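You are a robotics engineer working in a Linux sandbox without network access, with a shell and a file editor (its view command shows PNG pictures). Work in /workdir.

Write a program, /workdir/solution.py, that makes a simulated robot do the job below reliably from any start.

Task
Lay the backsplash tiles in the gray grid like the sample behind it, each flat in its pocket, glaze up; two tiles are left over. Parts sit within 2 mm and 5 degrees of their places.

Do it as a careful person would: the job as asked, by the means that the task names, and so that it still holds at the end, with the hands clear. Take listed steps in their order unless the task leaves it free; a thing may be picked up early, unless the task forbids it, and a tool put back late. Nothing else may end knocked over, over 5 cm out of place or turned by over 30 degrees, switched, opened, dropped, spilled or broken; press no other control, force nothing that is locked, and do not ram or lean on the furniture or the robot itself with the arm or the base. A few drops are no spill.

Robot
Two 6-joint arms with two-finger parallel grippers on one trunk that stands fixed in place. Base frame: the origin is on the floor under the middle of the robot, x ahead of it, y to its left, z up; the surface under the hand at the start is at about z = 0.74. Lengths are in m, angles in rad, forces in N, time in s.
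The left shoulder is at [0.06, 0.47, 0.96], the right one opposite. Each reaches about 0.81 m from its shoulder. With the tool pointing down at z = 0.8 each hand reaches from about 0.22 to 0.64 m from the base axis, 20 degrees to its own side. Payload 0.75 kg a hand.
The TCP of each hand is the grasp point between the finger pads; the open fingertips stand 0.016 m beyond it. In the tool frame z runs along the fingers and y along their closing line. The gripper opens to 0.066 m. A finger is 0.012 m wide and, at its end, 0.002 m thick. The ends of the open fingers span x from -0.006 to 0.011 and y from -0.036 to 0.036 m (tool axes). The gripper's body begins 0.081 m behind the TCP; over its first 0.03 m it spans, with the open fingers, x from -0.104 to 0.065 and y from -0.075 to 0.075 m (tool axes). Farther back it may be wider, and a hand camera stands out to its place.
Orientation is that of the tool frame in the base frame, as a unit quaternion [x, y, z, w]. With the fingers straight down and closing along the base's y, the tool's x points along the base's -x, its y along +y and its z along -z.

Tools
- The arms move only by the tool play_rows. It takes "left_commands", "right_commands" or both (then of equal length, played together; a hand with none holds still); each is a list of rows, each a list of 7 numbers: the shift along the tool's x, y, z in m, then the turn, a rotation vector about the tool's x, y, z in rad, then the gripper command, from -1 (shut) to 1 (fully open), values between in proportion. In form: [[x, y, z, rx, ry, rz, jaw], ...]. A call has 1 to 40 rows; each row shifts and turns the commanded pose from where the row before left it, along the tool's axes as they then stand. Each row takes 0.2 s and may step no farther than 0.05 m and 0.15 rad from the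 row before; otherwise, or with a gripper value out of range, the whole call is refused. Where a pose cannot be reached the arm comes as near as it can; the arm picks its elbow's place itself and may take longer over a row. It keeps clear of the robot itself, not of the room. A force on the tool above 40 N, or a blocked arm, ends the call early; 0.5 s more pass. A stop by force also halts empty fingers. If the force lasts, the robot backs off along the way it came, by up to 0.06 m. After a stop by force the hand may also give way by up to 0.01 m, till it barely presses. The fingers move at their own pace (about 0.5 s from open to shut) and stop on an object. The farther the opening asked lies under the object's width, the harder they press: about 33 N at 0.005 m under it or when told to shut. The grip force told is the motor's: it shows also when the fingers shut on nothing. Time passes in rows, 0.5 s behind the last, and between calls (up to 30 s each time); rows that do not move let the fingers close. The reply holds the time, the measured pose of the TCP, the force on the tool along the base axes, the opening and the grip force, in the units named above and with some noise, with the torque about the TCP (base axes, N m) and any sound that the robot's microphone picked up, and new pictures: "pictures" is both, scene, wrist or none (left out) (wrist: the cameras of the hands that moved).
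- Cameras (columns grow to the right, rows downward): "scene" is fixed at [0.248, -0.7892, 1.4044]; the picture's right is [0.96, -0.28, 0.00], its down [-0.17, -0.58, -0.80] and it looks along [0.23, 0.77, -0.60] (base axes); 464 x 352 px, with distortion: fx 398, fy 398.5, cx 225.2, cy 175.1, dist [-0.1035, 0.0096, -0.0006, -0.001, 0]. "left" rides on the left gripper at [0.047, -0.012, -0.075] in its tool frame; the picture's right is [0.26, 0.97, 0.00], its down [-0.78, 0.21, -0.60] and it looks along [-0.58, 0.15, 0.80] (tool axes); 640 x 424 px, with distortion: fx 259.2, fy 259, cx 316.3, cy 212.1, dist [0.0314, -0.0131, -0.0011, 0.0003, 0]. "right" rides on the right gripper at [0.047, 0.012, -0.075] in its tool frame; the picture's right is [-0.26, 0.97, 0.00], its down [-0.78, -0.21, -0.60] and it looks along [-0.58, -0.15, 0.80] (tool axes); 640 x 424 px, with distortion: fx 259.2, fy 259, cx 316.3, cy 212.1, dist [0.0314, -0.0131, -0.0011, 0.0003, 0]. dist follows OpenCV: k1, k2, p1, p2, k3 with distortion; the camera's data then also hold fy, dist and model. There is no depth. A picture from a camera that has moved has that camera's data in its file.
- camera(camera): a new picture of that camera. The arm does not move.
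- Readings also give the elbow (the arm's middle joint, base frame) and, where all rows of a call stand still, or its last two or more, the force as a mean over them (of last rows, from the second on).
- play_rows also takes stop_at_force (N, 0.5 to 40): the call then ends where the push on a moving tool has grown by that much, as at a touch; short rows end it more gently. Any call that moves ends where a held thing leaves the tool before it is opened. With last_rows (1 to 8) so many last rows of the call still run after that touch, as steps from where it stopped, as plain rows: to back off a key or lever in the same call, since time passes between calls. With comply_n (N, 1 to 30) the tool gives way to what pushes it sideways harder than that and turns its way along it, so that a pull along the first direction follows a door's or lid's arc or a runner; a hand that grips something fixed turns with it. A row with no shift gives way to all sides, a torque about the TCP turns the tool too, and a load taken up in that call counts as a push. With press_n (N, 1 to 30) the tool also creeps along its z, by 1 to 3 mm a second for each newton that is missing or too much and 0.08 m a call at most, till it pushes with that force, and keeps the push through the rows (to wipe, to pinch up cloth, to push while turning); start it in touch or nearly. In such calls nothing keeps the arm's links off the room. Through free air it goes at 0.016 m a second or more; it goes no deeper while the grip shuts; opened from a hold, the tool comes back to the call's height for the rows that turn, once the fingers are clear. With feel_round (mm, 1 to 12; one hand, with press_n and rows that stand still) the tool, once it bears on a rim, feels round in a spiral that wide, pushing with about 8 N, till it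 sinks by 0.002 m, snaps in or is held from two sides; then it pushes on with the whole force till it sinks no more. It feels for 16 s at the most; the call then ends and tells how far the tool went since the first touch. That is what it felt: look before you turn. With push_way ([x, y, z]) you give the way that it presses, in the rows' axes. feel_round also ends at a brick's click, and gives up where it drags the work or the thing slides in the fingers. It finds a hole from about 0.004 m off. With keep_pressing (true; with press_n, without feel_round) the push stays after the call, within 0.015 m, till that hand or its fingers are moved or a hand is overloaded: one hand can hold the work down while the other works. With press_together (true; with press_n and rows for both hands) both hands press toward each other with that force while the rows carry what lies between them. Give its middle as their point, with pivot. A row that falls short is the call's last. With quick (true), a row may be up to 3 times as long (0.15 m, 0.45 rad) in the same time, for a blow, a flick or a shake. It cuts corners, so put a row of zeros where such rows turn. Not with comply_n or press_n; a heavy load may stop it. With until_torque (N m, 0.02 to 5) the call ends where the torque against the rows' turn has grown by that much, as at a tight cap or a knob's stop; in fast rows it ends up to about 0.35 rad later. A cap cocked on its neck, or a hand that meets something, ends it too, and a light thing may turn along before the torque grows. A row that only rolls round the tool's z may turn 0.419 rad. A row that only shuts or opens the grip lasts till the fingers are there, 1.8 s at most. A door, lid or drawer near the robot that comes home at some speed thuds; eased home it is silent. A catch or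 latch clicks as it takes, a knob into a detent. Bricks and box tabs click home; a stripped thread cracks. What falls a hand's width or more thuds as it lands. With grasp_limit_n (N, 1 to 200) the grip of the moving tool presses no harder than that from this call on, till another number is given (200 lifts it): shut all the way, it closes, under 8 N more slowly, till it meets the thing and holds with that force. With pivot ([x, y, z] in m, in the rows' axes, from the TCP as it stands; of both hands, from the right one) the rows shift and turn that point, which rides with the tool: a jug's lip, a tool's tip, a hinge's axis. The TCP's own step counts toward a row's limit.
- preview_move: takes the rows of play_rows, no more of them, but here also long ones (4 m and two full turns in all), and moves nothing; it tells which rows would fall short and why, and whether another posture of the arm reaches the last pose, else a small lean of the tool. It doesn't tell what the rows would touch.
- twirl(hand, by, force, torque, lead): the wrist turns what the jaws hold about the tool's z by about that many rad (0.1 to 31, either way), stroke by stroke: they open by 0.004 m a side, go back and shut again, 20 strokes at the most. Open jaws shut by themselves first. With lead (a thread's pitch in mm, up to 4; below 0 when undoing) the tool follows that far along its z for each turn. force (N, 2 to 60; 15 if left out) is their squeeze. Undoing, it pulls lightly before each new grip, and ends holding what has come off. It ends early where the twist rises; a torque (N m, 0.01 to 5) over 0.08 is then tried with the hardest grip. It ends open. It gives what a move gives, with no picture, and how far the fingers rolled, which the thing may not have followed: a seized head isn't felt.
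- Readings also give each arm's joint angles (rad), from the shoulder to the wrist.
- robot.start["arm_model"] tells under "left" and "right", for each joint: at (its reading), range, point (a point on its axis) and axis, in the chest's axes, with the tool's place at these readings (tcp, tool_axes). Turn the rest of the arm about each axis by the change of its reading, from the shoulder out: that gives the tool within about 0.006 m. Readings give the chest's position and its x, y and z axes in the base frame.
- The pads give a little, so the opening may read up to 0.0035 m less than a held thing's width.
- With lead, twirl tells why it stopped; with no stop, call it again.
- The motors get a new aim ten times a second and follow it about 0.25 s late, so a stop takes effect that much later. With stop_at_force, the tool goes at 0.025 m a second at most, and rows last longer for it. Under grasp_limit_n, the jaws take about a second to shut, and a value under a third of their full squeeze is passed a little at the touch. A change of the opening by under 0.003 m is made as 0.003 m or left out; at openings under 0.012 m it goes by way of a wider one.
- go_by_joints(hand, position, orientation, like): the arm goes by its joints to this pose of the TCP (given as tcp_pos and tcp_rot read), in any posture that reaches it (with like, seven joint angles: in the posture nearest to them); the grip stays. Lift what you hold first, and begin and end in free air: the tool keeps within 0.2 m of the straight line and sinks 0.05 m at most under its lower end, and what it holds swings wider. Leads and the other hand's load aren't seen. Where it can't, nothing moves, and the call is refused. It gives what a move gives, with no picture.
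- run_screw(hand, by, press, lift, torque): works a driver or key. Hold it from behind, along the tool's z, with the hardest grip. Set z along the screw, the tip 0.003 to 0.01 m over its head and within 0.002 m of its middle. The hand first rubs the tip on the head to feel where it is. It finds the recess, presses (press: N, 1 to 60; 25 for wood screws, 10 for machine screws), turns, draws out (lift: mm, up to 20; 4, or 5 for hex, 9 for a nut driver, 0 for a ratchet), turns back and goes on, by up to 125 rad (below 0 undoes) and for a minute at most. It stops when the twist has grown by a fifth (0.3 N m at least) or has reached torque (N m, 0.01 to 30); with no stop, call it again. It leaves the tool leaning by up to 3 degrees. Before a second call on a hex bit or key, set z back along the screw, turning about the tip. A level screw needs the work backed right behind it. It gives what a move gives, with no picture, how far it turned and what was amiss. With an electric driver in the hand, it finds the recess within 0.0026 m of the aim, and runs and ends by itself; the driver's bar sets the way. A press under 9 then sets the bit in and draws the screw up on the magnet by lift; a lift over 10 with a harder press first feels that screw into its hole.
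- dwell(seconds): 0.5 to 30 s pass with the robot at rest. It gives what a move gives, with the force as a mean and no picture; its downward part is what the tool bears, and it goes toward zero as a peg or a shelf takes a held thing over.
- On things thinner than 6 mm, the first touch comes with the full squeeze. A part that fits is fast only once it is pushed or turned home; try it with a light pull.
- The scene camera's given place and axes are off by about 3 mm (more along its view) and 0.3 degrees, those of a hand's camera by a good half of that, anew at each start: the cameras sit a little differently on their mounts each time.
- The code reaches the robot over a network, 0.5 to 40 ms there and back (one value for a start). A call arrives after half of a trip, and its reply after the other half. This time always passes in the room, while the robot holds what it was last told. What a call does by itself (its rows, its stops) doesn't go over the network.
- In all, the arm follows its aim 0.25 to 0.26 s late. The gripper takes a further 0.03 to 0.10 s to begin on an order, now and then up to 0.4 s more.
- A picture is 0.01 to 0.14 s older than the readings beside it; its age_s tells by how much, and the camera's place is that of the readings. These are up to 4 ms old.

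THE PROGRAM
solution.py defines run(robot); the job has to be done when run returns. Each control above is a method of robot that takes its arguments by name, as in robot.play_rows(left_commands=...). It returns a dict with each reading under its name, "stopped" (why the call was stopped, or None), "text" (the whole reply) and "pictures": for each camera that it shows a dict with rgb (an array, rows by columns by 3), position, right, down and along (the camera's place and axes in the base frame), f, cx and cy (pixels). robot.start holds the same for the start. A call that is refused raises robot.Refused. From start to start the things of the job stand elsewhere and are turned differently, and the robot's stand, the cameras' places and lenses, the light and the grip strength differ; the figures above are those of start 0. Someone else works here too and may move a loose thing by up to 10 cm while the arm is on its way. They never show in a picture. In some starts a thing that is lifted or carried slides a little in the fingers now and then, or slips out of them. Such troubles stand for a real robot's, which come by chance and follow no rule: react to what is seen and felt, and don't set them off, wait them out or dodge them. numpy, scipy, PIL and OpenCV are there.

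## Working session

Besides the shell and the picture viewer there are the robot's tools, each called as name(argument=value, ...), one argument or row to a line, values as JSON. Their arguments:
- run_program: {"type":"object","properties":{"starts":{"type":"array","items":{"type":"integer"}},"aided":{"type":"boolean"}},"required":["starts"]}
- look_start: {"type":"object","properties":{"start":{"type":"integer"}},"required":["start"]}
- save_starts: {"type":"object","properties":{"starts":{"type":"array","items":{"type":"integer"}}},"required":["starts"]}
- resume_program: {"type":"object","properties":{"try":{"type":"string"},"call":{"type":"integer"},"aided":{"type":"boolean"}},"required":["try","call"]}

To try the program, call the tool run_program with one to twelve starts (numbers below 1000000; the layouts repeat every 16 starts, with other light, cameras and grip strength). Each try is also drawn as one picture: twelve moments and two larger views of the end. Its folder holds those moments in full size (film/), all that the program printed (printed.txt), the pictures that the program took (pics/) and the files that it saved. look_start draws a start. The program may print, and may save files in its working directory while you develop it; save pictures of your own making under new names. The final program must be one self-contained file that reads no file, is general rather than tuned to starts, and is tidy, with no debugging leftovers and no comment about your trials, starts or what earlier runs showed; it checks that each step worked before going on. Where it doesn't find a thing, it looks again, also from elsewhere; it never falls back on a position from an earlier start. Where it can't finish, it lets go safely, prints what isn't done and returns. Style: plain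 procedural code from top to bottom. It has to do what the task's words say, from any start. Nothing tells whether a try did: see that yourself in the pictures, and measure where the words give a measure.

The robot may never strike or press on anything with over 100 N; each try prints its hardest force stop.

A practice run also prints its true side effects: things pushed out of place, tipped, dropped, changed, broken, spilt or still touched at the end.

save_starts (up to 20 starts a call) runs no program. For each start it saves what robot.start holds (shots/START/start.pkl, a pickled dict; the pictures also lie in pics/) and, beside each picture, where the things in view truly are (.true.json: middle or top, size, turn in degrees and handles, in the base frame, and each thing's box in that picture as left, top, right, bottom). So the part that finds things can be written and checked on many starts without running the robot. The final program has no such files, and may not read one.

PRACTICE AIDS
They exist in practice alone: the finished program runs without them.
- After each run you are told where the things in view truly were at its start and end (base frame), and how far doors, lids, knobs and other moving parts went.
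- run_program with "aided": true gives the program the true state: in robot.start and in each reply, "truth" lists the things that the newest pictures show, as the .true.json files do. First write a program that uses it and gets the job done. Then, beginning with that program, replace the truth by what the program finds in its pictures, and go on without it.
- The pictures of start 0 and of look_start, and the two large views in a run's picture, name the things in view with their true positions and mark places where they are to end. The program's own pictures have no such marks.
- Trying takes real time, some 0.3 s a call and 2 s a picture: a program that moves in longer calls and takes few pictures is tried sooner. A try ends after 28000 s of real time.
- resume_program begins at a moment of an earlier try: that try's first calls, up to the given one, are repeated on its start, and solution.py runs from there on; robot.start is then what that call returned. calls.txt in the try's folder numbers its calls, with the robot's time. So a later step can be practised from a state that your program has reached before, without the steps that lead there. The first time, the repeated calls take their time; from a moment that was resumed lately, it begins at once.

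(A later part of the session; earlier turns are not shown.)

```bash
cd /workdir; ls; ls src dev runs; wc -l src/*; cat src/a_base.py src/b_vision.py
```

```text
__pycache__
dev
pics
runs
shots
solution.py
src
src_old
start0
dev:
S.py
a.png
an1.py
an2.py
an3.py
b.png
c1.png
c2.png
c3.png
camerr.py
crop.py
dbg.py
e2.py
e3.py
e4.py
e5.py
e6.py
e7.py
e8.py
exphead.py
fake.py
final.sh
fing.py
fit1.py
fmask.py
fmask2.py
kfit.py
kfit2.py
kin.py
lib.py
m.png
m2.png
mk.sh
mont.py
ov.py
prof.png
prof.py
reach.py
resid.py
sc0.png
sc1.png
sc2.png
sc3.png
show.py
startposes.pkl
summ.py
t1.py
t2.py
t3.py
t4.py
t5.py
t6.py
t7.py
tr_004_start0.pkl
tr_004_start12.pkl
track.py
tri.py
vis.py
xhead.py

runs:
002_start1
003_start0
004_start0
004_start12
005_start12
006_start12
007_start12
008_start12
009_start12
010_start12
011_start1
012_start9

src:
a_base.py
b_vision.py
c_arm.py
d_plan.py
e_survey.py
f_work.py
g_run.py
  122 src/a_base.py
  432 src/b_vision.py
  249 src/c_arm.py
  209 src/d_plan.py
  175 src/e_survey.py
  176 src/f_work.py
   26 src/g_run.py
 1389 total
"""Lay the backsplash tiles in the grid like the sample."""
import cv2
import numpy as np
from scipy.optimize import least_squares, linear_sum_assignment
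from scipy.spatial.transform import Rotation

# ---------------------------------------------------------------- the work
TABLE = 0.74
THICK = 0.012                       # of a tile, and of the grid's board
FLOOR = TABLE + THICK               # the pockets' floor
RIB = 0.004                         # the ribs' height
PITCH, GROUT = 0.028, 0.003
BOARD = np.array([0.124, 0.068])    # half sizes of the grid
# The grid's pockets: column, row (0 is the sample's top row), width and height in cells.
POCKETS = [(0, 0, 3, 2), (3, 0, 1, 2), (4, 0, 2, 2), (6, 0, 2, 1), (6, 1, 2, 2), (0, 2, 1, 2),
           (1, 2, 2, 2), (3, 2, 2, 1), (5, 2, 1, 1), (3, 3, 3, 1), (6, 3, 1, 1), (7, 3, 1, 1)]
SPARE = 2                           # tiles that are left over
SAMPLE_MIDDLE, SAMPLE_SLOPE = 0.069, np.radians(60)     # its mosaic's middle above the table, and its slope

# ---------------------------------------------------------------- the robot
SIDE = {"left": 1, "right": -1}
UPPER, OFFSET, FORE, HAND = 0.3, 0.06, 0.3, 0.1997
LOW = np.array([-3.054, -1.815, 0.035, -3.054, -1.833, -3.054])
HIGH = np.array([3.054, 1.2217, 3.107, 3.054, 2.199, 3.054])
FLANGE = np.array([[0, 0, 1], [0, 1, 0], [-1, 0, 0.0]])
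OPEN = 0.066
# One finger in the tool frame, y from its pad: two convex hulls, and three straight edges of its outline.
FINGER = [np.array([[10.8, 0, 16.6], [10.8, 1.2, 16.6], [1.5, 0, 16.2], [21, 5, -38], [21, 21, -38],
                    [-35, 12, -64], [-20, 5, -48], [10, 34, -64]]) / 1000,
          np.array([[28, 4, -40], [26, 34, -42], [31, 5, -54], [33, 21, -53], [25, 3.5, -64], [27, 21, -62],
                    [0, 6, -68], [0, 30, -66], [-10, 9, -50]]) / 1000]
FINGER_EDGES = np.array([[[8.73, 1.85, 16.18], [14.55, 13.42, -12.0], [1000, 1000, 0]],
                         [[8.5, 0.12, 16.53], [3.4, 0.02, 16.32], [0, -1000, 0]],
                         [[-1.8, 0.18, 13.77], [-10.72, 2.54, -12.0], [0, -1000, 0]]]) / 1000
TIP = np.array([[0.0015, 0, 0.0162], [0.0108, 0, 0.0166]])     # the two corners of a fingertip


# ---------------------------------------------------------------- geometry
def rx(a):
    return np.array([[1, 0, 0], [0, np.cos(a), -np.sin(a)], [0, np.sin(a), np.cos(a)]])


def ry(a):
    return np.array([[np.cos(a), 0, np.sin(a)], [0, 1, 0], [-np.sin(a), 0, np.cos(a)]])


def rz(a):
    return np.array([[np.cos(a), -np.sin(a), 0], [np.sin(a), np.cos(a), 0], [0, 0, 1]])


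def pose(R=np.eye(3), p=(0, 0, 0)):
    T = np.eye(4)
    T[:3, :3], T[:3, 3] = R, p
    return T


def flat(x, y, yaw, z):
    return pose(rz(yaw), (x, y, z))


def yaw_of(T):
    return np.arctan2(T[1, 0], T[0, 0])


def on_table(T, z):
    return flat(T[0, 3], T[1, 3], yaw_of(T), z)


def raised(T, dz):
    return pose(p=(0, 0, dz)) @ T


def inv(T):
    return pose(T[:3, :3].T, -T[:3, :3].T @ T[:3, 3])


def carry(T, points):
    return points @ T[:3, :3].T + T[:3, 3]


def twist(x):
    """The pose for a shift and a rotation vector."""
    return pose(cv2.Rodrigues(np.array(x[3:], float))[0], x[:3])


def untwist(T):
    return np.r_[T[:3, 3], Rotation.from_matrix(T[:3, :3]).as_rotvec()]


def wrap(a, period=2 * np.pi):
    return (a + period / 2) % period - period / 2


def leaning(heading, tilt):
    """The tool's axes with its x toward heading and the fingers leaning that way by tilt."""
    return rz(heading) @ ry(-tilt) @ np.diag([1.0, -1, -1])


def shoulder(hand):
    return np.array([0.06, 0.47 * SIDE[hand], 0.96])


def forward(hand, q):
    s = SIDE[hand]
    upper = rz(-s * q[0]) @ ry(q[1])
    fore = upper @ ry(q[2] - np.pi / 2)
    R = fore @ rx(-s * q[3]) @ ry(q[4]) @ rx(-s * q[5]) @ FLANGE
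    return pose(R, shoulder(hand) + upper @ [OFFSET, 0, UPPER] + FORE * fore[:, 0] + HAND * R[:, 2])


def inverse(hand, T, near=None):
    """Joint angles for a tool pose. Beyond reach they are those of the stretched arm, outside the limits."""
    s = SIDE[hand]
    w = T[:3, 3] - HAND * T[:3, 2] - shoulder(hand)
    turn, r, d, link = np.arctan2(w[1], w[0]), np.hypot(w[0], w[1]), np.linalg.norm(w), np.hypot(OFFSET, UPPER)
    rise = np.arctan2(w[2], r) + np.arccos(min(1.0, (link ** 2 + d ** 2 - FORE ** 2) / (2 * link * d)))
    lift = np.arctan2(UPPER, OFFSET) - rise
    dip = -np.arctan2(w[2] - link * np.sin(rise), r - link * np.cos(rise))
    M = (rz(turn) @ ry(dip)).T @ T[:3, :3] @ FLANGE.T
    q = np.array([-s * turn, lift, dip - lift + np.pi / 2, -s * np.arctan2(M[1, 0], -M[2, 0]),
                  np.arccos(np.clip(M[0, 0], -1, 1)), -s * np.arctan2(M[0, 1], M[0, 2])])
    return q if near is None else near + wrap(q - near)


# ---------------------------------------------------------------- pictures
def camera_pose(picture):
    axes = np.array([picture["right"], picture["down"], picture["along"]]).T
    return pose(Rotation.from_matrix(axes).as_matrix(), picture["position"])


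def project(view, points):
    """Pixels of points given in the camera's frame."""
    z = np.maximum(points[..., 2], 0.002)
    x, y = np.clip(points[..., 0] / z, -9, 9), np.clip(points[..., 1] / z, -9, 9)
    k1, k2, p1, p2, k3 = view["dist"]
    r2 = np.minimum(x * x + y * y, 2.6)
    gain = 1 + r2 * (k1 + r2 * (k2 + r2 * k3))
    return np.stack([view["f"] * (x * gain + 2 * p1 * x * y + p2 * (r2 + 2 * x * x)) + view["cx"],
                     view["fy"] * (y * gain + p1 * (r2 + 2 * y * y) + 2 * p2 * x * y) + view["cy"]], -1)


def sample(image, pixels, how=cv2.INTER_LINEAR):
    shape = pixels.shape[:-1]
    grid = np.clip(pixels, -1e4, 1e4).astype(np.float32).reshape(-1, shape[-1], 2)
    return cv2.remap(image, grid, None, how, borderMode=cv2.BORDER_CONSTANT).reshape(shape + image.shape[2:])


def make_view(picture, mount=None, width=0.0):
    """A picture, with each pixel's distance from the fingers and the frame."""
    view = {key: picture[key] for key in ("f", "fy", "cx", "cy", "dist")}
    view["colour"] = picture["rgb"].astype(np.float32)
    view["gray"] = view["colour"].mean(2)
    view["vivid"] = view["colour"] @ np.float32([[0.33, -1, -0.5], [0.33, 0, 1], [0.33, 1, -0.5]])
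    free = np.ones(view["gray"].shape, np.uint8)
    free[[0, -1]] = free[:, [0, -1]] = 0
    for hull in FINGER if mount is not None else []:
        for side in (-1, 1):
            pixels = project(view, carry(inv(mount), (hull + [0, width / 2, 0]) * [1, side, 1]))
            cv2.fillConvexPoly(free, cv2.convexHull(pixels.round().astype(np.int32)), 0)
    view["free"] = cv2.distanceTransform(free, cv2.DIST_L2, 3)
    return view


def edges_in_picture(view, T, points, along, across):
    """Edge points of a model at T in the camera's frame: their pixels, tangents and normals."""
    seen = carry(T, points)
    pixel = project(view, seen)
    tangent = project(view, carry(T, points + along * 1e-3)) - pixel
    tangent /= np.linalg.norm(tangent, axis=1, keepdims=True) + 1e-9
    normal = tangent[:, ::-1] * [1, -1]
    normal *= np.where(((project(view, carry(T, points + across * 1e-3)) - pixel) * normal).sum(1) < 0, -1, 1)[:, None]
    return seen, pixel, tangent, normal


def profiles(image, pixel, tangent, normal, reach):
    """The image across each edge point, every half pixel from -reach to reach."""
    steps = np.arange(-reach, reach + 0.01, 0.5)
    line = pixel[:, None] + steps[None, :, None] * normal[:, None]
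    return sum(sample(image, line + k * tangent[:, None], cv2.INTER_CUBIC) for k in range(-2, 3)) / 5


def rises(image, pixel, tangent, normal, reach):
    """By how much the image gets brighter along each normal, every half pixel from -reach to reach."""
    profile = profiles(image, pixel, tangent, normal, reach + 1)
    return profile[:, 4:] - profile[:, :-4]


def peaks(response, reach):
    """Place and height of the peak in each row that lies within reach of its middle, near ones preferred."""
    steps = (np.arange(response.shape[1]) - response.shape[1] // 2) / 2
    peak = (response[:, 1:-1] >= response[:, :-2]) & (response[:, 1:-1] >= response[:, 2:]) & (abs(steps[1:-1]) <= reach)
    i = 1 + np.argmax((response * np.exp(-0.5 * (steps / reach) ** 2))[:, 1:-1] * peak, 1)
    rows = np.arange(len(response))
    a, b, c = response[rows, i - 1], response[rows, i], response[rows, i + 1]
    return steps[i] + 0.5 * np.clip(0.5 * (a - c) / np.minimum(a - 2 * b + c, -1e-6), -1, 1), b * peak[rows, i - 1]


def pixel_shifts(view, T, points, normal):
    """How far edge points move along their normals for a twist of the model in its own frame."""
    seen = carry(T, points)
    push = np.stack([((project(view, seen + e * 1e-5) - project(view, seen - e * 1e-5)) * normal).sum(1) / 2e-5
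                     for e in T[:3, :3].T], 1)
    return np.hstack([push, np.cross(points, push)])


def vote(J, response, spread):
    """The twist within twice the spread that puts the most edge points on edges."""
    pull = np.sqrt(np.mean(J ** 2, 0)) * spread
    counts = np.clip((2.5 * pull).astype(int), 0, 12)
    while np.prod(2 * counts + 1) > 20000:
        counts[counts.argmax()] -= 1
    trials = np.stack(np.meshgrid(*[np.arange(-n, n + 1) * 2 / max(n, 1) for n in counts]), -1).reshape(-1, len(counts))
    response = np.pad(cv2.GaussianBlur(np.clip(response, 0, 1), (7, 1), 1.2), ((0, 0), (1, 1)))
    thin = slice(0, None, 1 + len(J) // 250)
    columns = np.clip(np.float32(2 * trials) @ np.float32(J[thin] * spread).T + response.shape[1] / 2, 0, response.shape[1] - 1)
    score = response[thin][np.arange(columns.shape[1]), columns.astype(np.int16)].sum(1)
    return trials[np.argmax(score * (1 - 0.01 * (trials ** 2).sum(1)))] * spread


def fit_edges(measure, T, spread, reaches, search=None):
    """Move a model from T till its edges lie on those that measure(T, reach) shows.

    spread tells how far it may be from T, and ends with the spreads of any further unknowns of the model.
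    search, in pixels, adds a first vote of all edges together. Returns the pose, the share and number of
    edge points that agree, and how sharply they fix the pose."""
    expected, spread = T, np.asarray(spread, float)
    prior, failed = np.diag(1 / spread ** 2), dict(pose=T, share=0.0, count=0, sharp=np.zeros((6, 6)))
    if search:
        J, response, weight = measure(T, search)
        if len(J) < 8:
            return failed
        T = T @ twist(vote(J[:, :6], np.clip(response, 0, 1) * weight[:, None], spread[:6]))
    for reach in reaches:
        J, response, weight = measure(T, np.ceil(reach) + 1)
        if len(J) < 8:
            return failed
        offset, height = peaks(response, reach)
        strength = np.clip(height, 0, 1) * (height > 0.25) * weight
        back, step = np.r_[untwist(inv(T) @ expected), 0 * spread[6:]], 0 * spread
        for scale in (2 * reach, reach / 2, reach / 2, reach / 3, reach / 3):
            trust = 4 * strength / (1 + ((offset - J @ step) / scale) ** 2) ** 2
            sharp = J.T @ (J * trust[:, None])
            step = np.linalg.solve(sharp + prior, J.T @ (trust * offset) + prior @ back)
        T = T @ twist(step[:6])
    agree = (strength > 0) & (abs(offset - J @ step) < 0.8)
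    return dict(pose=T, share=weight[agree].sum() / weight.sum(), count=agree.sum(), sharp=sharp[:6, :6] / 4, agree=agree)


def hidden(eye, points, tiles, margin=0.0008):
    """Which points lie behind tiles, given as (pose of the top's middle, half sizes)."""
    out = np.zeros(len(points), bool)
    for T, half in tiles:
        start, ends = carry(inv(T), eye), carry(inv(T), points)
        way = np.where(abs(ends - start) < 1e-9, 1e-9, ends - start)
        a = (np.r_[-half - margin, -THICK] - start) / way
        b = (np.r_[half + margin, margin] - start) / way
        out |= np.minimum(a, b).max(1) < np.minimum(np.maximum(a, b).min(1), 1)
    return out


def fit_mount(views, nominal):
    """Where the camera truly sits on the hand, from the outline of the open fingers."""
    parts = np.linspace(0.05, 1, 8)[:, None]
    lines = [np.vstack([edge[:2] + [0, OPEN / 2, 0], edge[2]]) * [1, side, 1]
             for edge in FINGER_EDGES for side in (-1, 1)]
    points = np.vstack([a + parts * (b - a) for a, b, _ in lines])
    along = np.vstack([0 * parts + (b - a) / np.linalg.norm(b - a) for a, b, _ in lines])
    across = np.vstack([0 * parts + out for _, _, out in lines])
    image = np.log(np.mean([view["gray"] for view in views], 0) + 40)

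    def measure(T, reach):
        _, pixel, tangent, normal = edges_in_picture(views[0], T, points, along, across)
        return (pixel_shifts(views[0], T, points, normal), rises(image, pixel, tangent, normal, reach) / 0.5,
                np.full(len(points), 2.5))

    fit = fit_edges(measure, inv(nominal), [0.002] * 3 + [0.003] * 3, (16, 12, 8, 5, 3, 2, 2))
    return inv(fit["pose"]) if fit["share"] > 0.6 else None


# ---------------------------------------------------------------- seeing the grid
def half_size(shape):
    return (np.array(shape) * PITCH - GROUT) / 2


def seat(k):
    """A tile in pocket k: its top's middle in the grid's frame (origin amid the floor), and its half sizes."""
    column, row, width, height = POCKETS[k]
    return pose(p=((column + width / 2 - 4) * PITCH, (2 - row - height / 2) * PITCH, THICK)), half_size((width, height))


def cell_owners():
    """The pocket that each cell belongs to, with a border of -1."""
    owner = np.full((10, 6), -1)
    for k, (column, row, width, height) in enumerate(POCKETS):
        owner[column + 1:column + width + 1, row + 1:row + height + 1] = k
    return owner


def rib_points():
    """Points on the ribs in the grid's frame, and the ribs' directions."""
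    owner, found = cell_owners(), []
    for column in range(9):
        for row in range(5):
            for part in (0.2, 0.4, 0.6, 0.8):
                if owner[column, row + 1] != owner[column + 1, row + 1]:
                    found.append([column - 4, 2 - row - part, 0, 0, 1, 0])
                if owner[column + 1, row] != owner[column + 1, row + 1]:
                    found.append([column + part - 4, 2 - row, 0, 1, 0, 0])
    found = np.array(found, float)
    return found[:, :3] * PITCH, found[:, 3:]


RIB_POINTS, RIB_WAYS = rib_points()
RIB_SECTION = np.array([[-1, 0], [1, 0], [-1, 2], [1, 2], [-0.2, 4], [0.2, 4]]) / 1000


def grid_edges(eye):
    """The edges of the ribs and of the board as seen from eye: points, directions, bright sides, weights.

    A rib seen aslant is a dark band. Seen from near and right above, it is faint but for its bright ridge."""
    across = np.cross(RIB_WAYS, [0, 0, 1.0])
    corners = RIB_POINTS[:, None] + RIB_SECTION[:, :1] * across[:, None] + RIB_SECTION[:, 1:] * [0, 0, 1.0]
    bearing = ((corners - eye) * across[:, None]).sum(2) / (eye[2] - corners[..., 2])
    each, distance = np.arange(len(corners)), np.linalg.norm(RIB_POINTS - eye, axis=1)
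    steep = (abs(bearing[:, 4]) < 0.4) & (distance < 0.2)
    parts = []
    for side, outermost in ((across, bearing.argmax(1)), (-across, bearing.argmin(1))):
        slant = ((eye - RIB_POINTS) * side).sum(1) / eye[2]
        shade = np.interp(slant, [-0.3, -0.05, 0.05, 0.2, 0.45, 1.3], [-0.1, 0.3, 0.28, 0, -0.15, -0.3]) / 1000
        weight = np.where(steep, np.where(slant > 0.15, 0.5, 0.15), 1)
        parts.append((corners[each, outermost] + side * shade[:, None], RIB_WAYS, side, weight))
        ridge = steep & (slant > -0.15)
        points = RIB_POINTS + [0, 0, RIB] + side * (0.0001 + distance[:, None] / 400)
        parts.append((points[ridge], RIB_WAYS[ridge], -side[ridge], np.full(ridge.sum(), 0.5)))
    for out in np.array([[1.0, 0, 0], [-1, 0, 0], [0, 1, 0], [0, -1, 0]]):
        way = np.cross(out, [0, 0, 1.0])
        length, reach = abs(way[:2]) @ BOARD, abs(out[:2]) @ BOARD
        places = np.arange(0.005 - length, length - 0.004, 0.005)[:, None]
        slant = max(0, (reach - eye @ out) / eye[2])
        points = out * (reach - 0.0008 * (1 + slant - np.hypot(1, slant))) + places * way
        parts.append((points, 0 * places + way, 0 * places - out, np.full(len(places), 1.0 if slant else 0.25)))
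    return [np.concatenate(part) for part in zip(*parts)]


def fit_grid(view, T, spread, reaches, laid=(), covers=(), search=None):
    """The grid's pose in the camera's frame, from its ribs, its outline and the tiles laid in it.

    covers are other tiles that may hide it, in the camera's frame too."""
    def measure(T, reach):
        tiles = [(T @ seat(k)[0], seat(k)[1]) for k in laid]
        points, along, bright, weight = grid_edges(inv(T)[:3, 3])
        seen, pixel, tangent, normal = edges_in_picture(view, T, points, along, bright)
        ok = (sample(view["free"], pixel) > 5) & (seen[:, 2] > 0.02) & ~hidden(np.zeros(3), seen, [*covers, *tiles], 0.0015)
        if not ok.any():
            return [], [], []
        parts = [(pixel_shifts(view, T, points[ok], normal[ok]),
                  rises(view["gray"], pixel[ok], tangent[ok], normal[ok], reach) / 40, weight[ok])]
        for k, tile in zip(laid, tiles):
            J, response, _ = glaze_edges(view, *tile, reach, covers)
            J[:, 3:6] += np.cross(seat(k)[0][:3, 3], J[:, :3])
            parts.append((J[:, :6], response, np.full(len(J), 0.15)))
        return [np.concatenate(part) for part in zip(*parts)]

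    return fit_edges(measure, T, spread, reaches, search)


def from_above(view, T, xs, ys):
    """The picture laid out on the plane z = 0 of the frame T, and where it shows that plane."""
    X, Y = np.meshgrid(xs, ys)
    seen = carry(T, np.stack([X, Y, 0 * X], -1))
    pixel = project(view, seen)
    return sample(view["colour"], pixel), (sample(view["free"], pixel) > 5) & (seen[..., 2] > 0.02)


def search_grid(view, T, span, turns, count, shades, cell=0.0025):
    """The likeliest poses of the grid within span of T, turned by one of the turns.

    shades tells how pale the filled pockets are."""
    X, Y = np.meshgrid(np.arange(-0.14, 0.14, cell / 4), np.arange(-0.085, 0.085, cell / 4))
    pattern = ((abs(X) < BOARD[0]) & (abs(Y) < BOARD[1])).astype(np.float32)
    for point, way in zip(RIB_POINTS, RIB_WAYS):
        pattern[(abs(X - point[0]) < 0.0015 + way[0] * 0.0042) & (abs(Y - point[1]) < 0.0015 + way[1] * 0.0042)] = 0.3
    for k, shade in shades.items():
        middle, half = seat(k)
        pattern[(abs(X - middle[0, 3]) < half[0]) & (abs(Y - middle[1, 3]) < half[1])] = shade
    pattern = cv2.GaussianBlur(cv2.resize(pattern, None, fx=0.25, fy=0.25, interpolation=cv2.INTER_AREA), (0, 0), 1)
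    pattern -= pattern.mean()
    ones, found = np.ones_like(pattern), []

    def match(a, b):
        return cv2.matchTemplate(a, b, cv2.TM_CCORR)

    for turn in turns:
        frame = T @ pose(rz(turn))
        colour, shown = from_above(view, frame, np.arange(-0.14 - span, 0.14 + span, cell),
                                   np.arange(-0.085 - span, 0.085 + span, cell))
        shown = shown.astype(np.float32)
        image = shown * cv2.GaussianBlur(colour.min(2) * shown / 255, (0, 0), 1) / (cv2.GaussianBlur(shown, (0, 0), 1) + 1e-6)
        n, light, model = match(shown, ones) + 1, match(image, ones), match(shown, pattern)
        scatter = (np.maximum(match(image ** 2, ones) - light ** 2 / n, 0.01)
                   * np.maximum(match(shown, pattern ** 2) - model ** 2 / n, 0.01))
        score = (match(image, pattern) - light * model / n) / np.sqrt(scatter) * (n / pattern.size) ** 0.25
        row, column = np.unravel_index(score.argmax(), score.shape)
        found.append((score.max(), frame @ pose(p=(column * cell - span, row * cell - span, 0))))
    return [T for _, T in sorted(found, key=lambda entry: -entry[0])[:count]]


# ---------------------------------------------------------------- seeing tiles
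INSET = 0.0005          # the glaze ends this far inside a tile's sides
ROUNDING = 0.001        # of its edges
SHAPES = [(1, 1), (2, 1), (2, 2), (3, 1), (3, 2)]


def hues(colour):
    """Blue against red, and green against both: these stay the same in light and shade."""
    r, g, b = np.moveaxis(np.log(colour + 8), -1, 0)
    return np.stack([b - r, 2 * g - r - b], -1)


def looks(colour, table):
    """Hues and brightness beside the table's in the same picture: alike for all cameras."""
    return np.r_[hues(colour) - hues(table), 0.6 * np.log((colour.mean() + 8) / (table.mean() + 8))]


def tile_edges(eye, half):
    """The outline of a tile's top as seen from eye: points, directions, outward normals, sides."""
    points, along, outward, sides = [], [], [], []
    for side, out in enumerate(np.array([[1.0, 0, 0], [0, 1, 0], [-1, 0, 0], [0, -1, 0]])):
        way = np.cross(out, [0, 0, 1.0])
        length, reach = abs(way[:2]) @ half - 0.003, abs(out[:2]) @ half - INSET - ROUNDING
        parts = np.linspace(-length, length, int(6 + 200 * length))[:, None]
        rim = min(np.arctan2(eye[2], reach - eye @ out), 1.2)
        points.append(out * (reach + ROUNDING * np.sin(rim)) + parts * way + [0, 0, ROUNDING * (np.cos(rim) - 1)])
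        along.append(0 * parts + way)
        outward.append(0 * parts + out)
        sides += [side] * len(parts)
    return np.vstack(points), np.vstack(along), np.vstack(outward), np.array(sides)


def glaze_edges(view, T, half, reach, others=()):
    """Where the glaze of a tile at T in the camera's frame ends, round its outline.

    Besides the twist, the outline may swell: it seems wider or narrower by the glaze and the light."""
    points, along, outward, sides = tile_edges(inv(T)[:3, 3], half)
    seen, pixel, tangent, normal = edges_in_picture(view, T, points, along, outward)
    ok = (sample(view["free"], pixel) > 4) & (seen[:, 2] > 0.02) & ~hidden(np.zeros(3), seen, others)
    if not ok.any():
        return np.zeros((0, 7)), np.zeros((0, int(4 * reach) + 1)), sides[ok]
    profile = profiles(view["vivid"], pixel[ok], tangent[ok], normal[ok], reach + 3)
    slope = np.linalg.norm(profile[:, 8:-4] - profile[:, 4:-8], axis=2)
    strayed = np.maximum.accumulate(np.linalg.norm(profile - profile[:, :2].mean(1, keepdims=True), axis=2), 1)
    J = pixel_shifts(view, T, points[ok], normal[ok])
    return (np.c_[J, (J[:, :3] * outward[ok]).sum(1)], slope / 26 / (1 + (strayed[:, 2:-10] / 35) ** 2), sides[ok])


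def fit_tile(views, T, half, spread, reaches=(3, 2, 2), search=None, others=()):
    """A tile's pose in the room from one or more views, with the share of each side that is seen where it should be."""
    last = {}

    def measure(T, reach):
        parts = [glaze_edges(view, inv(view["pose"]) @ T, half, reach,
                             [(inv(view["pose"]) @ place, size) for place, size in others]) for view in views]
        J, response, last["sides"] = [np.concatenate(part) for part in zip(*parts)]
        return J, response, np.ones(len(J))

    fit = fit_edges(measure, T, [*spread, 0.00012], reaches, search)
    fit["sides"] = np.zeros(4)
    if fit["count"]:
        full = np.bincount(tile_edges(np.ones(3), half)[3])
        fit["sides"] = np.bincount(last["sides"][fit["agree"]], minlength=4) / full / len(views)
    return fit


def glaze_colour(view, T, half):
    """The middle colour of a tile's top, or None where too little of it is seen."""
    X, Y = np.meshgrid(*[np.linspace(-0.7 * size, 0.7 * size, 7) for size in half])
    pixel = project(view, carry(inv(view["pose"]) @ T, np.stack([X, Y, 0 * X], -1)))
    shown = sample(view["free"], pixel) > 3
    return np.median(sample(view["colour"], pixel)[shown], 0) if shown.sum() > 12 else None


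def table_colour(view):
    """The table's colour in this picture: the commonest of its bluish hues."""
    colour = cv2.blur(view["colour"], (5, 5))[::4, ::4][view["free"][::4, ::4] > 5]
    colour = colour[(colour.mean(1) > 50) & (colour[:, 2] > 1.15 * colour[:, 0]) & (colour[:, 2] > 1.05 * colour[:, 1])]
    return np.median(colour[colour.mean(1) >= np.median(colour.mean(1))], 0) if len(colour) > 50 else None


def loose_tiles(view, middle, span, cell=0.001):
    """Tiles that lie free on the table within span of middle and are seen whole."""
    table = table_colour(view)
    if table is None:
        return []
    xs, ys = [np.arange(at - span, at + span, cell) for at in middle[:2]]
    solid = True
    for z in (TABLE + 0.001, FLOOR):
        colour, shown = from_above(view, inv(view["pose"]) @ pose(p=(0, 0, z)), xs, ys)
        solid = solid & (np.linalg.norm(hues(cv2.blur(colour, (3, 3))) - hues(table), axis=2) > 0.22) & shown
    solid = cv2.morphologyEx(solid.astype(np.uint8), cv2.MORPH_OPEN, np.ones((7, 7)))
    found = []
    for outline in cv2.findContours(solid, cv2.RETR_EXTERNAL, cv2.CHAIN_APPROX_NONE)[0]:
        (column, row), sizes, angle = cv2.minAreaRect(outline)
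        yaw = np.radians(angle + 90 * (sizes[1] > sizes[0]))
        sizes = np.sort(sizes)[::-1] * cell
        shape = min(SHAPES, key=lambda shape: abs(2 * half_size(shape) - sizes).max())
        if abs(2 * half_size(shape) - sizes).max() > 0.011:
            continue
        T = flat(xs[0] + column * cell, ys[0] + row * cell, yaw, FLOOR)
        fit = fit_tile([view], T, half_size(shape), [0.004, 0.004, 0.002, 0.005, 0.005, 0.2], (5, 4, 3, 2, 2))
        colour = glaze_colour(view, fit["pose"], half_size(shape))
        if fit["sides"].min() > 0.25 and fit["share"] > 0.6 and colour is not None:
            found.append(dict(pose=fit["pose"], half=half_size(shape), looks=looks(colour, table),
                              shade=colour.min() / 255, weight=fit["share"] / np.linalg.norm((inv(view["pose"]) @ T)[:3, 3]) ** 2))
    return found


# ---------------------------------------------------------------- seeing the sample
def mosaic_of(stand):
    return stand @ pose(rx(SAMPLE_SLOPE), (0, 0, SAMPLE_MIDDLE))


def find_sample(view):
    """The sample's stand: where the picture is even within each tile of the mosaic and differs between them."""
    columns, rows = [part.ravel() for part in np.meshgrid(np.arange(0.27, 8, 0.5), np.arange(0.27, 4, 0.5))]
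    member = np.eye(len(POCKETS), dtype=np.float32)[cell_owners()[columns.astype(int) + 1, rows.astype(int) + 1]]
    points = np.stack([columns - 4, 2 - rows, 0 * rows], 1) * PITCH
    image, eye = cv2.blur(view["colour"], (3, 3)), inv(view["pose"])
    best, spans = (0, 0.72, 0, -np.pi / 2), (0.17, 0.24, 0.65)
    for cell, turn in ((0.01, 0.13), (0.003, 0.04), (0.001, 0.015)):
        X, Y = np.meshgrid(*[at + np.arange(-span, span + 1e-6, cell) for at, span in zip(best[1:3], spans)])
        shifts = np.stack([X.ravel(), Y.ravel(), 0 * X.ravel()], 1) @ eye[:3, :3].T
        found = []
        for yaw in best[3] + np.arange(-spans[2], spans[2] + 1e-6, turn):
            pixel = project(view, (carry(eye @ mosaic_of(flat(0, 0, yaw, TABLE)), points) + shifts[:, None]).astype(np.float32))
            shown = (sample(view["free"], pixel) > 3).astype(np.float32)
            colour = sample(image, pixel).transpose(2, 0, 1) * shown
            count, squares = shown.sum(1) + 1e-3, (colour ** 2).sum((0, 2))
            within = squares - ((colour @ member) ** 2 / (shown @ member + 1e-3)).sum((0, 2))
            overall = squares - (colour.sum(2) ** 2).sum(0) / count
            score = (overall / count + 200) / (within / count + 200) * (count > 0.6 * len(points))
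            found.append((score.max(), X.ravel()[score.argmax()], Y.ravel()[score.argmax()], yaw))
        best, spans = max(found), (2 * cell, 2 * cell, 2 * turn)
    return flat(*best[1:], TABLE) if best[0] > 20 else None


def sample_colours(view, stand):
    """The looks of the sample's tiles that this view shows, by pocket."""
    table, found = table_colour(view), {}
    for k in range(len(POCKETS)):
        middle, half = seat(k)
        colour = glaze_colour(view, mosaic_of(stand) @ raised(middle, -THICK), half * 0.8)
        if colour is not None and table is not None:
            found[k] = looks(colour, table)
    return found
```

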